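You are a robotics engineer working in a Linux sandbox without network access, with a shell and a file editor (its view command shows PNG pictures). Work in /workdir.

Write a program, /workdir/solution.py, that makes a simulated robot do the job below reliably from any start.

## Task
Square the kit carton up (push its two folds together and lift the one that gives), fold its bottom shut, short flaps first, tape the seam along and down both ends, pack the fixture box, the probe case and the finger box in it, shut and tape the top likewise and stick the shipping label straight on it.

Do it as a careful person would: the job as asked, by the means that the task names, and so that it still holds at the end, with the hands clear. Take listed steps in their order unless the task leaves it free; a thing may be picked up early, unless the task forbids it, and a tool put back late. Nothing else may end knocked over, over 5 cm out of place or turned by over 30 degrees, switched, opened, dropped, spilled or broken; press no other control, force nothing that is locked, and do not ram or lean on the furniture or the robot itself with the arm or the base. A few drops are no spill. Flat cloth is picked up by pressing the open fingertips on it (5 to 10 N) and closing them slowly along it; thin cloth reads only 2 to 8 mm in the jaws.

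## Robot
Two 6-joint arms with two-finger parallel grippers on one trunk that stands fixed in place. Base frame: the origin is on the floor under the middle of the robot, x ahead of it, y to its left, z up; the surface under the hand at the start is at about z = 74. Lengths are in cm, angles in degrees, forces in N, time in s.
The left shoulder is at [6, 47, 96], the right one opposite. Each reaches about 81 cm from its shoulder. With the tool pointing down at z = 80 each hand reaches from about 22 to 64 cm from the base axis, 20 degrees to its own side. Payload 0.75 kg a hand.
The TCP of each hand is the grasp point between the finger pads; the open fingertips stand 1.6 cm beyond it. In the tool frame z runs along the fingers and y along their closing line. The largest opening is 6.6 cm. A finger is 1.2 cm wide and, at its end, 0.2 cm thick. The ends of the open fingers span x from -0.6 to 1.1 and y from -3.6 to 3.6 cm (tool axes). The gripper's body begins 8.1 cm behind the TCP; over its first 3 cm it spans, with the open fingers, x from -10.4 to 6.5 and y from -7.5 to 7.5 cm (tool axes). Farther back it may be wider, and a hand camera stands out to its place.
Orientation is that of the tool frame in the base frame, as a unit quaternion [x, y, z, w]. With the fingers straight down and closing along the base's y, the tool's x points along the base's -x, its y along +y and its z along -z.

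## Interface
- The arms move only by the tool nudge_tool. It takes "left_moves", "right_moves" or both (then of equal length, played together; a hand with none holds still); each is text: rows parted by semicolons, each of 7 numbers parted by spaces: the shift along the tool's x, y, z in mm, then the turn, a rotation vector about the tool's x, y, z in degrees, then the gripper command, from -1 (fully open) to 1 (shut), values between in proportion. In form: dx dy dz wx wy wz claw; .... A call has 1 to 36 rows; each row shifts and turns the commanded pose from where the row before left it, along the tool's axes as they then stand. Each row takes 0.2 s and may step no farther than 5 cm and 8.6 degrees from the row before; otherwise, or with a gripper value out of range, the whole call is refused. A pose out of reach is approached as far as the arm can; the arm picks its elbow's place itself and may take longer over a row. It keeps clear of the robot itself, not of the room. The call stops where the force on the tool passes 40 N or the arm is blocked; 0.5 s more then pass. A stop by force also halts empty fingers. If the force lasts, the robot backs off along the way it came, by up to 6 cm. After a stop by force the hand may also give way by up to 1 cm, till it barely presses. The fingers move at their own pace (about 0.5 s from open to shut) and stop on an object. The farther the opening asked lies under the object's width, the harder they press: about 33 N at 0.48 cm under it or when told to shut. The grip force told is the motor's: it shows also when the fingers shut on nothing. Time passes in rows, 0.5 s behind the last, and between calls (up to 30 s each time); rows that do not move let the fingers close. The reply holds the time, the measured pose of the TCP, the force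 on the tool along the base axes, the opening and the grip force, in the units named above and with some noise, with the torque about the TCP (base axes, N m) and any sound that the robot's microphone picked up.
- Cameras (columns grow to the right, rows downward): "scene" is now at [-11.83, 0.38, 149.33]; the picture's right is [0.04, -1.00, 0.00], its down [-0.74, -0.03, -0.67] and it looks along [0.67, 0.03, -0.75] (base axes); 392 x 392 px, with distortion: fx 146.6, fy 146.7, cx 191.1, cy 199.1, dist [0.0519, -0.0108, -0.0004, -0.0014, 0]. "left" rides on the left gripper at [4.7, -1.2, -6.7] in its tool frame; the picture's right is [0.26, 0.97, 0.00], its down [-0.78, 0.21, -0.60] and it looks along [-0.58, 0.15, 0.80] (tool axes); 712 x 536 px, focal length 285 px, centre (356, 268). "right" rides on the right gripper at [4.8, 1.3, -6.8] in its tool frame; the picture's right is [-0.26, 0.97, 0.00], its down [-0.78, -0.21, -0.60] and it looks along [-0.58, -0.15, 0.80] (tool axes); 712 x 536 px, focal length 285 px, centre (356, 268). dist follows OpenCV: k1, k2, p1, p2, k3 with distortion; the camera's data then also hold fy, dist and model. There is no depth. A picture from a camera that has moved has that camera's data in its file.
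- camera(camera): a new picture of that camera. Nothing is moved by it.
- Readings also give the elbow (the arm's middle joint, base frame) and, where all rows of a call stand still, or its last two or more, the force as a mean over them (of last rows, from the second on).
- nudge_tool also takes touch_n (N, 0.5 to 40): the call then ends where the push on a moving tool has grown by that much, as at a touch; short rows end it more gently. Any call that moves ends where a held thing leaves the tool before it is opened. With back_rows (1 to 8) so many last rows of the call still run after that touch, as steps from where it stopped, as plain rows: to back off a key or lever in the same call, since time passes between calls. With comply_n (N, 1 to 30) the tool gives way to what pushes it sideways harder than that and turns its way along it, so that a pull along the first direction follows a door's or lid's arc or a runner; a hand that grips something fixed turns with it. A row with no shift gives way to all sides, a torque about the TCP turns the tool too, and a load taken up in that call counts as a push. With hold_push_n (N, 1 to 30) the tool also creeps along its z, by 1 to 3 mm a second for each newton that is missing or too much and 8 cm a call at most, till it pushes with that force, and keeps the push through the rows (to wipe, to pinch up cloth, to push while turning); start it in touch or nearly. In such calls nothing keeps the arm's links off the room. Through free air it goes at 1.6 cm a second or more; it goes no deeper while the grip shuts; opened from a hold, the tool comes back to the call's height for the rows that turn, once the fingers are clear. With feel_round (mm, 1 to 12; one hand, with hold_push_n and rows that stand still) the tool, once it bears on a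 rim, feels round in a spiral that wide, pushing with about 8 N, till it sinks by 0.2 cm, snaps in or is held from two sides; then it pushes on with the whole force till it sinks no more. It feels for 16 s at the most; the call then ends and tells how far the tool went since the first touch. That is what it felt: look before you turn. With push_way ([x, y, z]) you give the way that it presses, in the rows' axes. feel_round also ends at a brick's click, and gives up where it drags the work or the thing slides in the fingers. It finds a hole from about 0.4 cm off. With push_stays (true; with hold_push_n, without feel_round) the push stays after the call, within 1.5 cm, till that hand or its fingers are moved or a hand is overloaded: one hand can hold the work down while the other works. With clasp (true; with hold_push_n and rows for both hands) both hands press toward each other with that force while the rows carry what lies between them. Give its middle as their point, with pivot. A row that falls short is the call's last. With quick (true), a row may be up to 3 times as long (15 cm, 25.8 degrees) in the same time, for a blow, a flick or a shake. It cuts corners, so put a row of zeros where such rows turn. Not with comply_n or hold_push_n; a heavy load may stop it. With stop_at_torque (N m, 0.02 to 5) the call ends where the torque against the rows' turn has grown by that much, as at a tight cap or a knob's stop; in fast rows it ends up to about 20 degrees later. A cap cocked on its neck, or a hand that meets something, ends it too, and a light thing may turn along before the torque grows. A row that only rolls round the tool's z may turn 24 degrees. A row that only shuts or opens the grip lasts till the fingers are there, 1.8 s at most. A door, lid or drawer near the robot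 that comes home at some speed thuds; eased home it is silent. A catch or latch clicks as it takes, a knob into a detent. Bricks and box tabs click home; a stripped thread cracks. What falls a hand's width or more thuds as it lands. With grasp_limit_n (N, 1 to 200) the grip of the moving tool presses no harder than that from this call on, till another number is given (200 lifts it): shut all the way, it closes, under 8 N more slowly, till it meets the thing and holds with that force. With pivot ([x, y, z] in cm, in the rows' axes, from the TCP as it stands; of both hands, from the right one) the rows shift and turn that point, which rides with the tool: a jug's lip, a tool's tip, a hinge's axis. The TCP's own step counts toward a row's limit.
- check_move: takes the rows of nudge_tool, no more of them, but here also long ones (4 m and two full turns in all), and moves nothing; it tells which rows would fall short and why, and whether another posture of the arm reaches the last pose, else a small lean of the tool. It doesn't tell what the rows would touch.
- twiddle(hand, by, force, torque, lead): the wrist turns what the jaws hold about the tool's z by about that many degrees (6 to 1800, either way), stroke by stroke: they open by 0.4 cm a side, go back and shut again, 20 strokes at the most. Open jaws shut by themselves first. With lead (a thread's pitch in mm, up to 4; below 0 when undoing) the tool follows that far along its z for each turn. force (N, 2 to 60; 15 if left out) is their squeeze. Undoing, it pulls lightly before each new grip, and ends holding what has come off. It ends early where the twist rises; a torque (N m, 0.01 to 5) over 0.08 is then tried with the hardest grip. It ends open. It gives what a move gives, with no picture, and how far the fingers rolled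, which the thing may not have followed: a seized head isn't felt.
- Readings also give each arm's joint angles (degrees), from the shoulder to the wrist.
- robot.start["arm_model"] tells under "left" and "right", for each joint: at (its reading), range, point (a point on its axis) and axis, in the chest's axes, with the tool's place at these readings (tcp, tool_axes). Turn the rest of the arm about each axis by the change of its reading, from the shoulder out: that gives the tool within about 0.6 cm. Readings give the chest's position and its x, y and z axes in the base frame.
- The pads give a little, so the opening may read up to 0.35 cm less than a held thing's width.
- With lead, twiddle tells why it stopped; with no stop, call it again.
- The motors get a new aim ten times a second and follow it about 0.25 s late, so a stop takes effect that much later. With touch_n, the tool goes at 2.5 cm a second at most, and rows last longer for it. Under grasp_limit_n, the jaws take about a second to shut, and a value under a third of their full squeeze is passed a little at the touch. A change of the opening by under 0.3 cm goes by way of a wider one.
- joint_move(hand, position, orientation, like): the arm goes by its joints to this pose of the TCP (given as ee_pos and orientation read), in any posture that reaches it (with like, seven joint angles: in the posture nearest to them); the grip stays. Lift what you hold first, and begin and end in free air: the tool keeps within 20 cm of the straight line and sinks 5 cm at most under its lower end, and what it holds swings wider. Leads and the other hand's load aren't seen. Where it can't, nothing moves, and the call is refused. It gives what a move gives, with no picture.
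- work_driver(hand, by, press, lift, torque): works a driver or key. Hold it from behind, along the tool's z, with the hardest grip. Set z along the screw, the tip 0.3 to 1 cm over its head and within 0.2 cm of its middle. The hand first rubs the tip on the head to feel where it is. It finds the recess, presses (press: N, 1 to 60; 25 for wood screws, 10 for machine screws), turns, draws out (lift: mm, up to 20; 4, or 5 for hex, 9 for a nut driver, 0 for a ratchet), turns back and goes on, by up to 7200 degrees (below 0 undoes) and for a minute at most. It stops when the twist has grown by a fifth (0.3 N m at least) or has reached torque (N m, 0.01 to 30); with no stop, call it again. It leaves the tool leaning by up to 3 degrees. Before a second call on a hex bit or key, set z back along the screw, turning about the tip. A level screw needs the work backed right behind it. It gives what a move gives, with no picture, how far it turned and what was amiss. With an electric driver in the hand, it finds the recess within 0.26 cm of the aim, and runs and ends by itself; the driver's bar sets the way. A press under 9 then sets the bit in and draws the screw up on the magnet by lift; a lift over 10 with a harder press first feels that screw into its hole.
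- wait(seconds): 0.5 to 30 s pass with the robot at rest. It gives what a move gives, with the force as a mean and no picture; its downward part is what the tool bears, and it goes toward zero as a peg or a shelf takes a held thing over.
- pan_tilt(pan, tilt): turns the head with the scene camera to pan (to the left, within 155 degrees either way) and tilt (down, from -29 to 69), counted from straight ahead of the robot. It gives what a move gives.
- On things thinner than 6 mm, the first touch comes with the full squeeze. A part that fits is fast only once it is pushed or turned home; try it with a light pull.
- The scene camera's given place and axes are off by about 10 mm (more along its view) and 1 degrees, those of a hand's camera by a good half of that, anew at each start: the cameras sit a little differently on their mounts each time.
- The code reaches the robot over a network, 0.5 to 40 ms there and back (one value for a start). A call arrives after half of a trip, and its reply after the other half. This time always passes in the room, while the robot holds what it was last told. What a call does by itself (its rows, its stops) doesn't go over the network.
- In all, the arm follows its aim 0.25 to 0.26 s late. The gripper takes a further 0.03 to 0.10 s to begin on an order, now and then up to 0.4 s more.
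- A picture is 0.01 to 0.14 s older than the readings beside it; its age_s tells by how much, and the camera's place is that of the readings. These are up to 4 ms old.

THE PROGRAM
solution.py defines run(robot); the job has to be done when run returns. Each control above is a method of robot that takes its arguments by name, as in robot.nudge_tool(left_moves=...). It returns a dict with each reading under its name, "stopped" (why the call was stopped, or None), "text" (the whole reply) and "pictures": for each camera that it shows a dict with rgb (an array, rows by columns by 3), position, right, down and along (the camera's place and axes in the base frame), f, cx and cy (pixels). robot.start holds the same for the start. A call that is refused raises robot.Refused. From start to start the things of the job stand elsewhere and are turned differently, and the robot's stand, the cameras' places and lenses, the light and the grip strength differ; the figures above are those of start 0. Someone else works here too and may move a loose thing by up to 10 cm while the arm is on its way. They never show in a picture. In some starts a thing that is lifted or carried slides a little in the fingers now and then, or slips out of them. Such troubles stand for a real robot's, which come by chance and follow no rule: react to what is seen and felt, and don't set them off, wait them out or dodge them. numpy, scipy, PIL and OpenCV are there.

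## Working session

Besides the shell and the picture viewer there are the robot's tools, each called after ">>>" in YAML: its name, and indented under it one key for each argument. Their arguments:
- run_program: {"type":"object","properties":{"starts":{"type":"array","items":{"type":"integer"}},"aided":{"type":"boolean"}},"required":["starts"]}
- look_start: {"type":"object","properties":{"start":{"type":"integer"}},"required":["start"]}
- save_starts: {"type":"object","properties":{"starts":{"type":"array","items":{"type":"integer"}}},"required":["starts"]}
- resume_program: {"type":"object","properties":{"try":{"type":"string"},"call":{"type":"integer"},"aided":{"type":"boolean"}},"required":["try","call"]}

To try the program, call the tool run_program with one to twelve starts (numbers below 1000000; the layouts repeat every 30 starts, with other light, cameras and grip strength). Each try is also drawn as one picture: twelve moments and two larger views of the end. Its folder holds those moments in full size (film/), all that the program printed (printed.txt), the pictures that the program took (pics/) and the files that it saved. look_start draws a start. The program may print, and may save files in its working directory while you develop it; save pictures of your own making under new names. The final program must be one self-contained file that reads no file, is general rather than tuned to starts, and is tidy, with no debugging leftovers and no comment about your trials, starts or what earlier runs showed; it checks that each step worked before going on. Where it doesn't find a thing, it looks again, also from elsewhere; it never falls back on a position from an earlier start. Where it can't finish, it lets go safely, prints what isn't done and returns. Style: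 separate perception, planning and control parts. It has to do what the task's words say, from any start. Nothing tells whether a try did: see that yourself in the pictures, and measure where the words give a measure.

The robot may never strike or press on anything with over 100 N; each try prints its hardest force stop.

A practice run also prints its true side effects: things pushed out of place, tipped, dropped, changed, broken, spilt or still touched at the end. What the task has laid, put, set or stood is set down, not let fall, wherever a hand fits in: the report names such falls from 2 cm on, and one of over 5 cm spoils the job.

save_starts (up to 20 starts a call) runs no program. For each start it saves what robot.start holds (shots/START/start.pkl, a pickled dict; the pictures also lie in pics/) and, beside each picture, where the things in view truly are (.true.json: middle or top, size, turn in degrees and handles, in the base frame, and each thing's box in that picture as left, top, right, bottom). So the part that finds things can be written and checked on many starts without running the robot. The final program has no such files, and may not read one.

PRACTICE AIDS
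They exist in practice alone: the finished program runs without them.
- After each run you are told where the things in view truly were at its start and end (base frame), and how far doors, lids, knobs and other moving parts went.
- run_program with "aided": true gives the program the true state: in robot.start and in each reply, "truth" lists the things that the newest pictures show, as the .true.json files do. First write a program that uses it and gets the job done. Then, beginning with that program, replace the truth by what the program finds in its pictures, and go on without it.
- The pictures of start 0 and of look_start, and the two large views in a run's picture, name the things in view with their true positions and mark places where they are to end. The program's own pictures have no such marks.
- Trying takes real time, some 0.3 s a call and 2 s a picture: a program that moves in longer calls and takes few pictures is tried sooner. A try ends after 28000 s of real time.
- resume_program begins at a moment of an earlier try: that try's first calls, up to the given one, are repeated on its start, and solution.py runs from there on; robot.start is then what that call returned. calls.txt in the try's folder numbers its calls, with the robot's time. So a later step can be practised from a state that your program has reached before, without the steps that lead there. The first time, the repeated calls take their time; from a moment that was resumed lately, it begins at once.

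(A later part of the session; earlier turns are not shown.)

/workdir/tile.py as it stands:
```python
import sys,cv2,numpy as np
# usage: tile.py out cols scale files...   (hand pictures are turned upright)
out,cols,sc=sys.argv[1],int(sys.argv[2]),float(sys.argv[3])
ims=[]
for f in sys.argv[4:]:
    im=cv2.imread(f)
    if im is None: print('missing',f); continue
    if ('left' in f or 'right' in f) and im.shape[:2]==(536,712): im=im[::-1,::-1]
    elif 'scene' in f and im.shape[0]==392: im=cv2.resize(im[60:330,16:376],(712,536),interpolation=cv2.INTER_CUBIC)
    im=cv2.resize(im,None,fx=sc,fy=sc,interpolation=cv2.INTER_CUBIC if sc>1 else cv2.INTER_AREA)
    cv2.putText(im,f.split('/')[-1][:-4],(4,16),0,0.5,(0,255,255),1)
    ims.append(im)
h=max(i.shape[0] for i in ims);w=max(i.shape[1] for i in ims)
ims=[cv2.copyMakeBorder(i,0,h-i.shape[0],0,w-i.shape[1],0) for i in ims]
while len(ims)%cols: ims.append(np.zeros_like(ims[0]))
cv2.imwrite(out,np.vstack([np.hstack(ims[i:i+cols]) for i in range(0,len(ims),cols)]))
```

View /workdir/v/a.png

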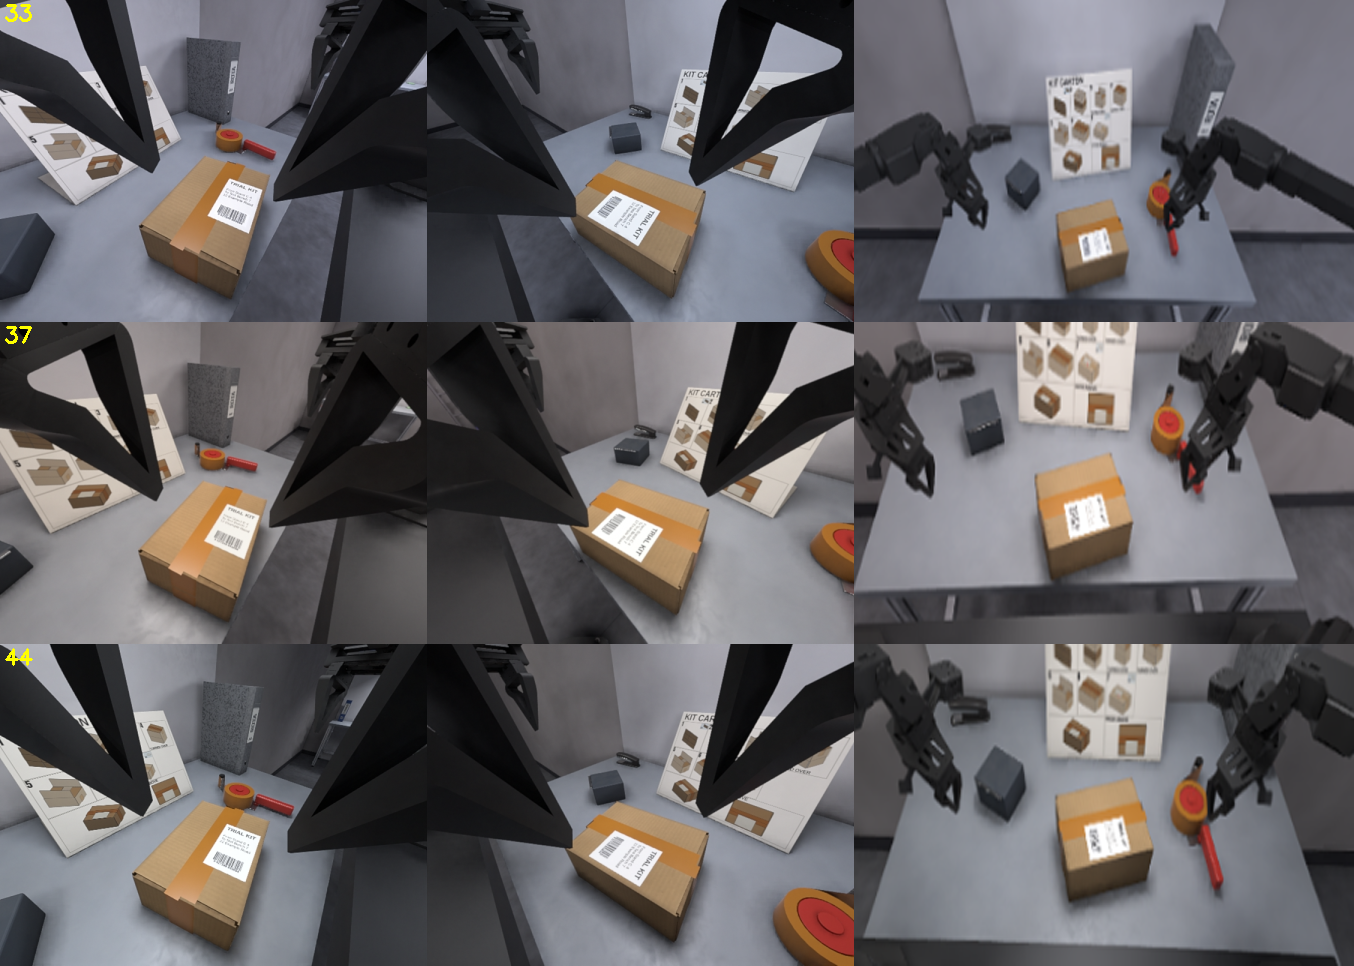

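View /workdir/runs/093_start55/film.png

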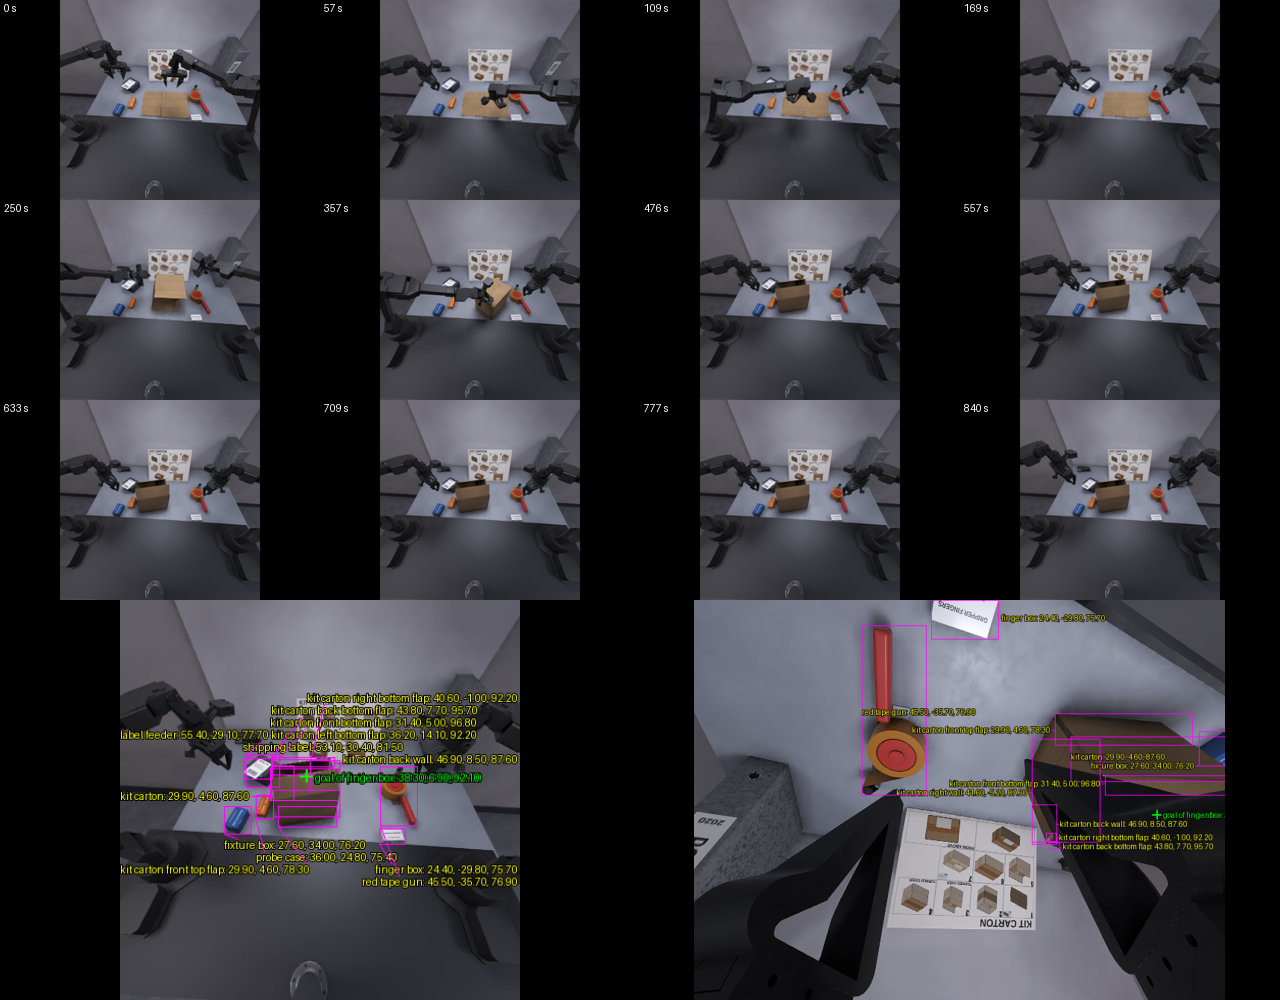

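```bash
cd /workdir; P=runs/093_start55/pics; python3 tile.py v/b.png 4 0.55 $P/196_left.png $P/197_right.png $P/211_right.png $P/243_left.png $P/274_left.png $P/275_right.png $P/303_left.png $P/304_right.png 2>&1 | tail -2
awk '$1>=222 && $1<=252' runs/093_start55/calls.txt | cut -c1-70 | tr '\n' ';'
cat > chk.py <<'EOF'
import sys,glob,cv2,numpy as np
rows=[]
for r in sys.argv[1:]:
    P=sorted(glob.glob(r+'/pics/*.png'),key=lambda f:int(f.split('/')[-1].split('_')[0]))
    n=[int(f.split('/')[-1].split('_')[0]) for f in P];k=[f.split('_')[-1][0] for f in P]
    tri=[i for i in range(len(P)-2) if k[i:i+3]==['r','l','r'] and n[i+2]==n[i+1]+1 and n[i+1]-n[i]<14]
    ins=[i for i in range(2,len(P)) if k[i-2:i+1]==['l','r','l'] and n[i-1]==n[i-2]+1 and (i+1==len(P) or n[i+1]!=n[i]+1)]
    i=tri[0];c=[j for j in ins if j>i]
    def blue(j):
        a=cv2.imread(P[j]).astype(int)[60:400,200:520];return ((a[...,0]-a[...,2])>55).sum()
    j=[j for j in c if blue(j)>300];j=j[-1] if j else c[-1]
    ims=[cv2.resize(cv2.imread(P[x])[::-1,::-1],None,fx=.4,fy=.4,interpolation=cv2.INTER_AREA) for x in (i,i+1,j)]
    row=np.hstack(ims);cv2.putText(row,r.split('start')[-1],(4,20),0,.7,(0,255,255),2);rows.append(row)
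rows.append(rows[0]*0)
cv2.imwrite('v/c.png',np.hstack([np.vstack(rows[:5]),np.vstack(rows[5:10])]))
EOF
python3 chk.py runs/092_start{31,87,40,42,52,54} runs/093_start{33,37,44}; grep -n -i -E "start [0-9]|trial|debug|open\(|pickle|imwrite|truth" solution.py
```

```text
222 430.6 s nudge_tool;223 432.0 s nudge_tool;224 433.7 s nudge_tool;225 435.9 s nudge_tool;226 436.6 s joint_move;227 437.3 s joint_move;228 443.7 s nudge_tool;229 447.6 s nudge_tool;230 449.0 s nudge_tool;231 453.6 s nudge_tool;232 456.0 s nudge_tool;233 457.7 s nudge_tool;234 459.7 s nudge_tool;235 465.7 s nudge_tool;236 466.4 s nudge_tool;237 467.3 s nudge_tool;238 468.2 s nudge_tool;239 468.3 s camera;240 468.3 s camera;241 470.1 s nudge_tool;242 472.7 s nudge_tool;243 473.6 s nudge_tool;244 474.6 s nudge_tool;245 475.5 s nudge_tool;246 476.4 s nudge_tool;247 476.5 s camera;248 478.0 s nudge_tool;249 481.2 s nudge_tool;250 482.0 s nudge_tool;251 482.9 s nudge_tool;252 483.8 s nudge_tool;
```

View /workdir/v/b.png

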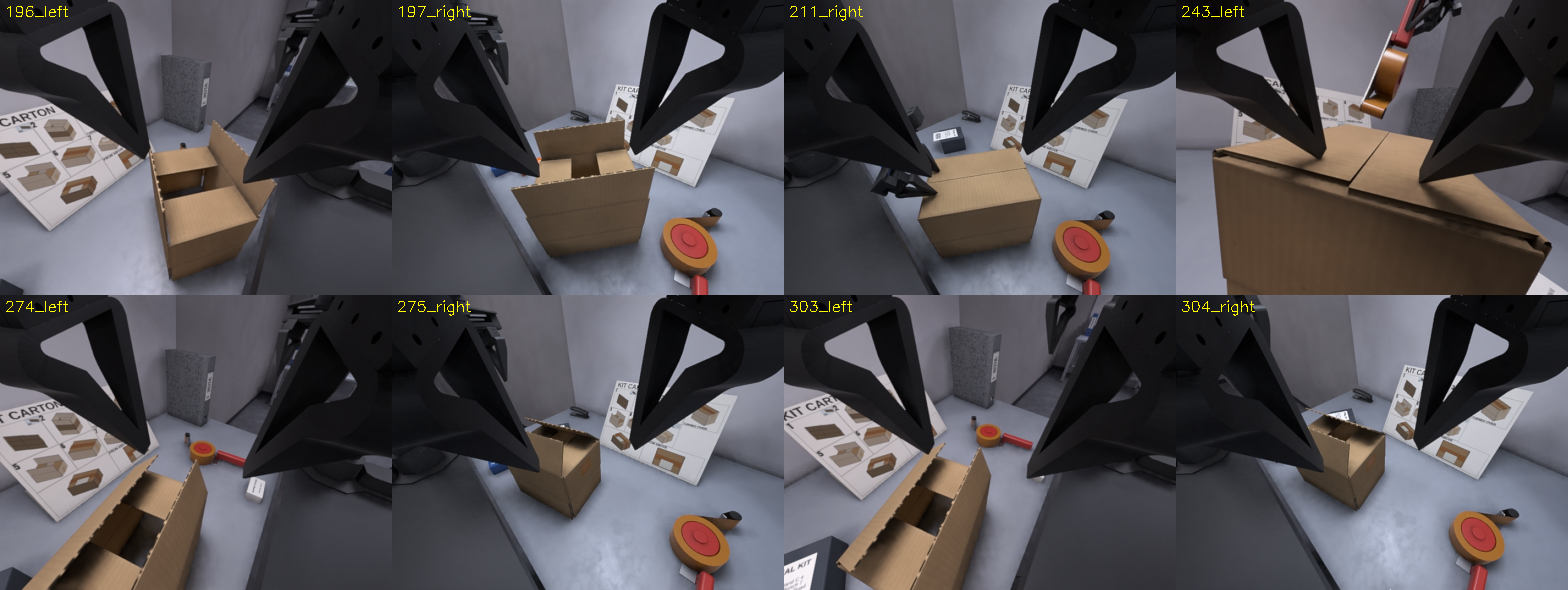

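View /workdir/v/c.png

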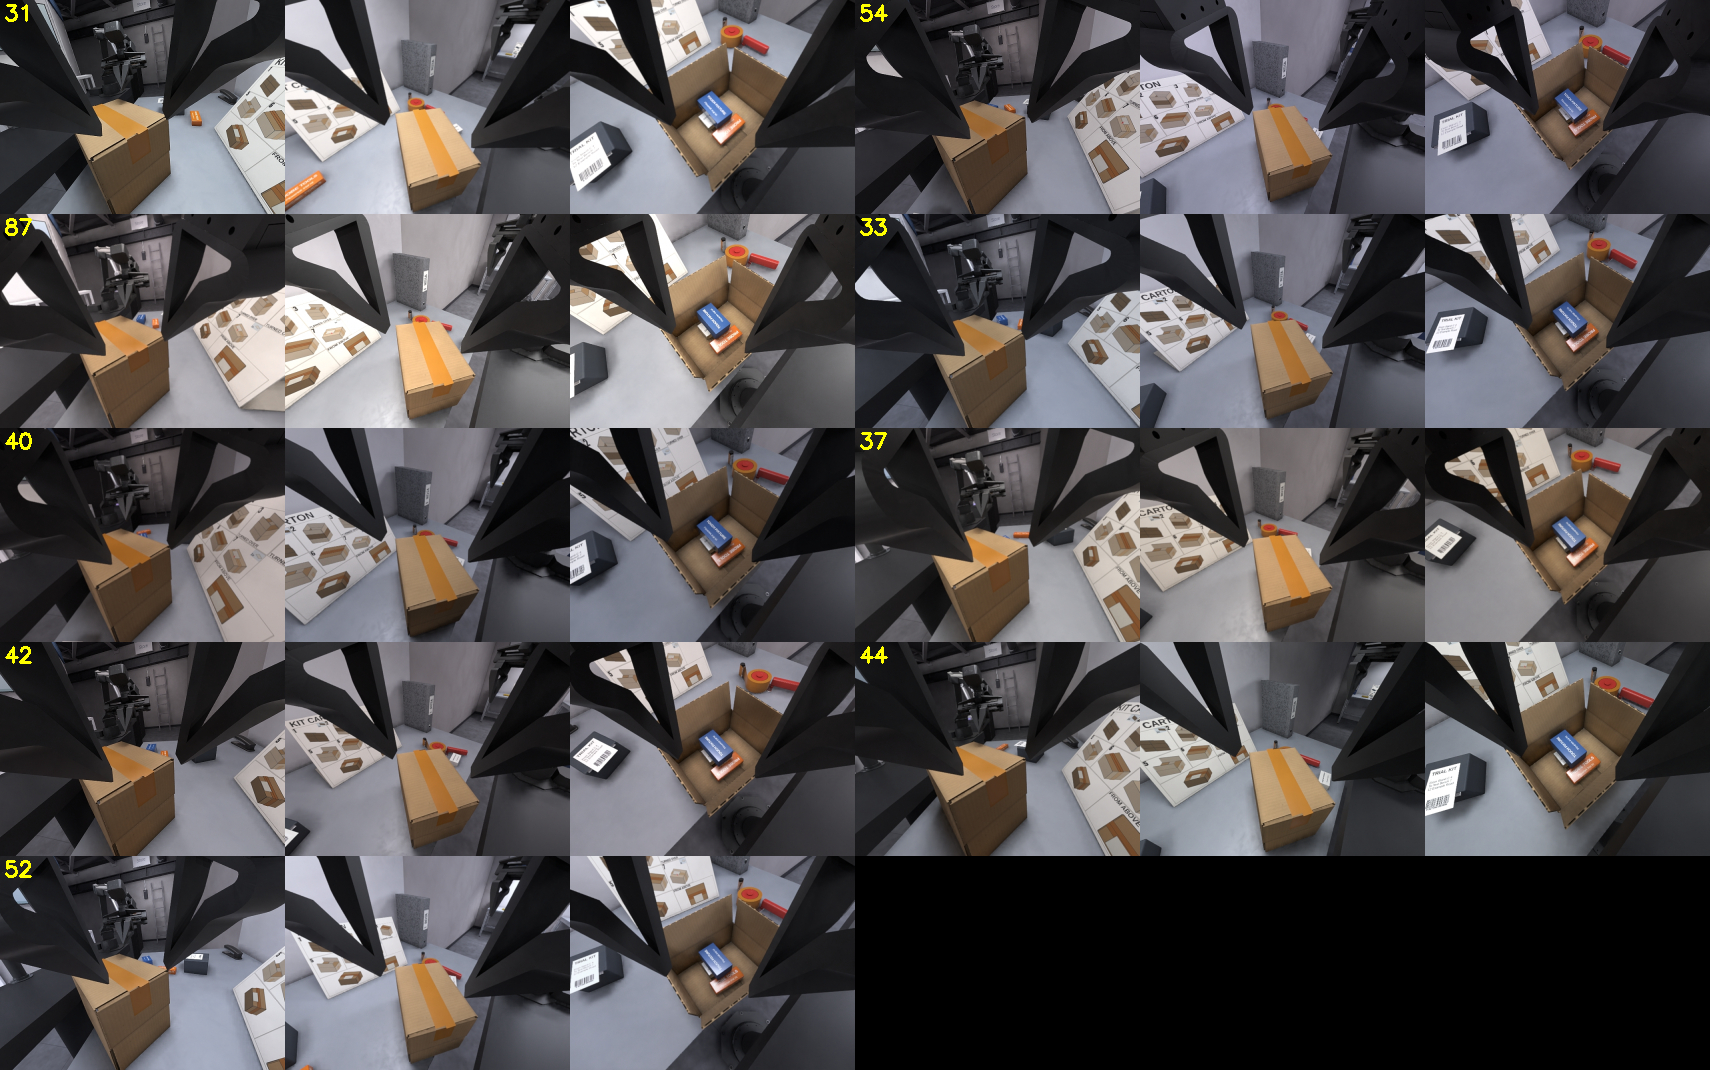

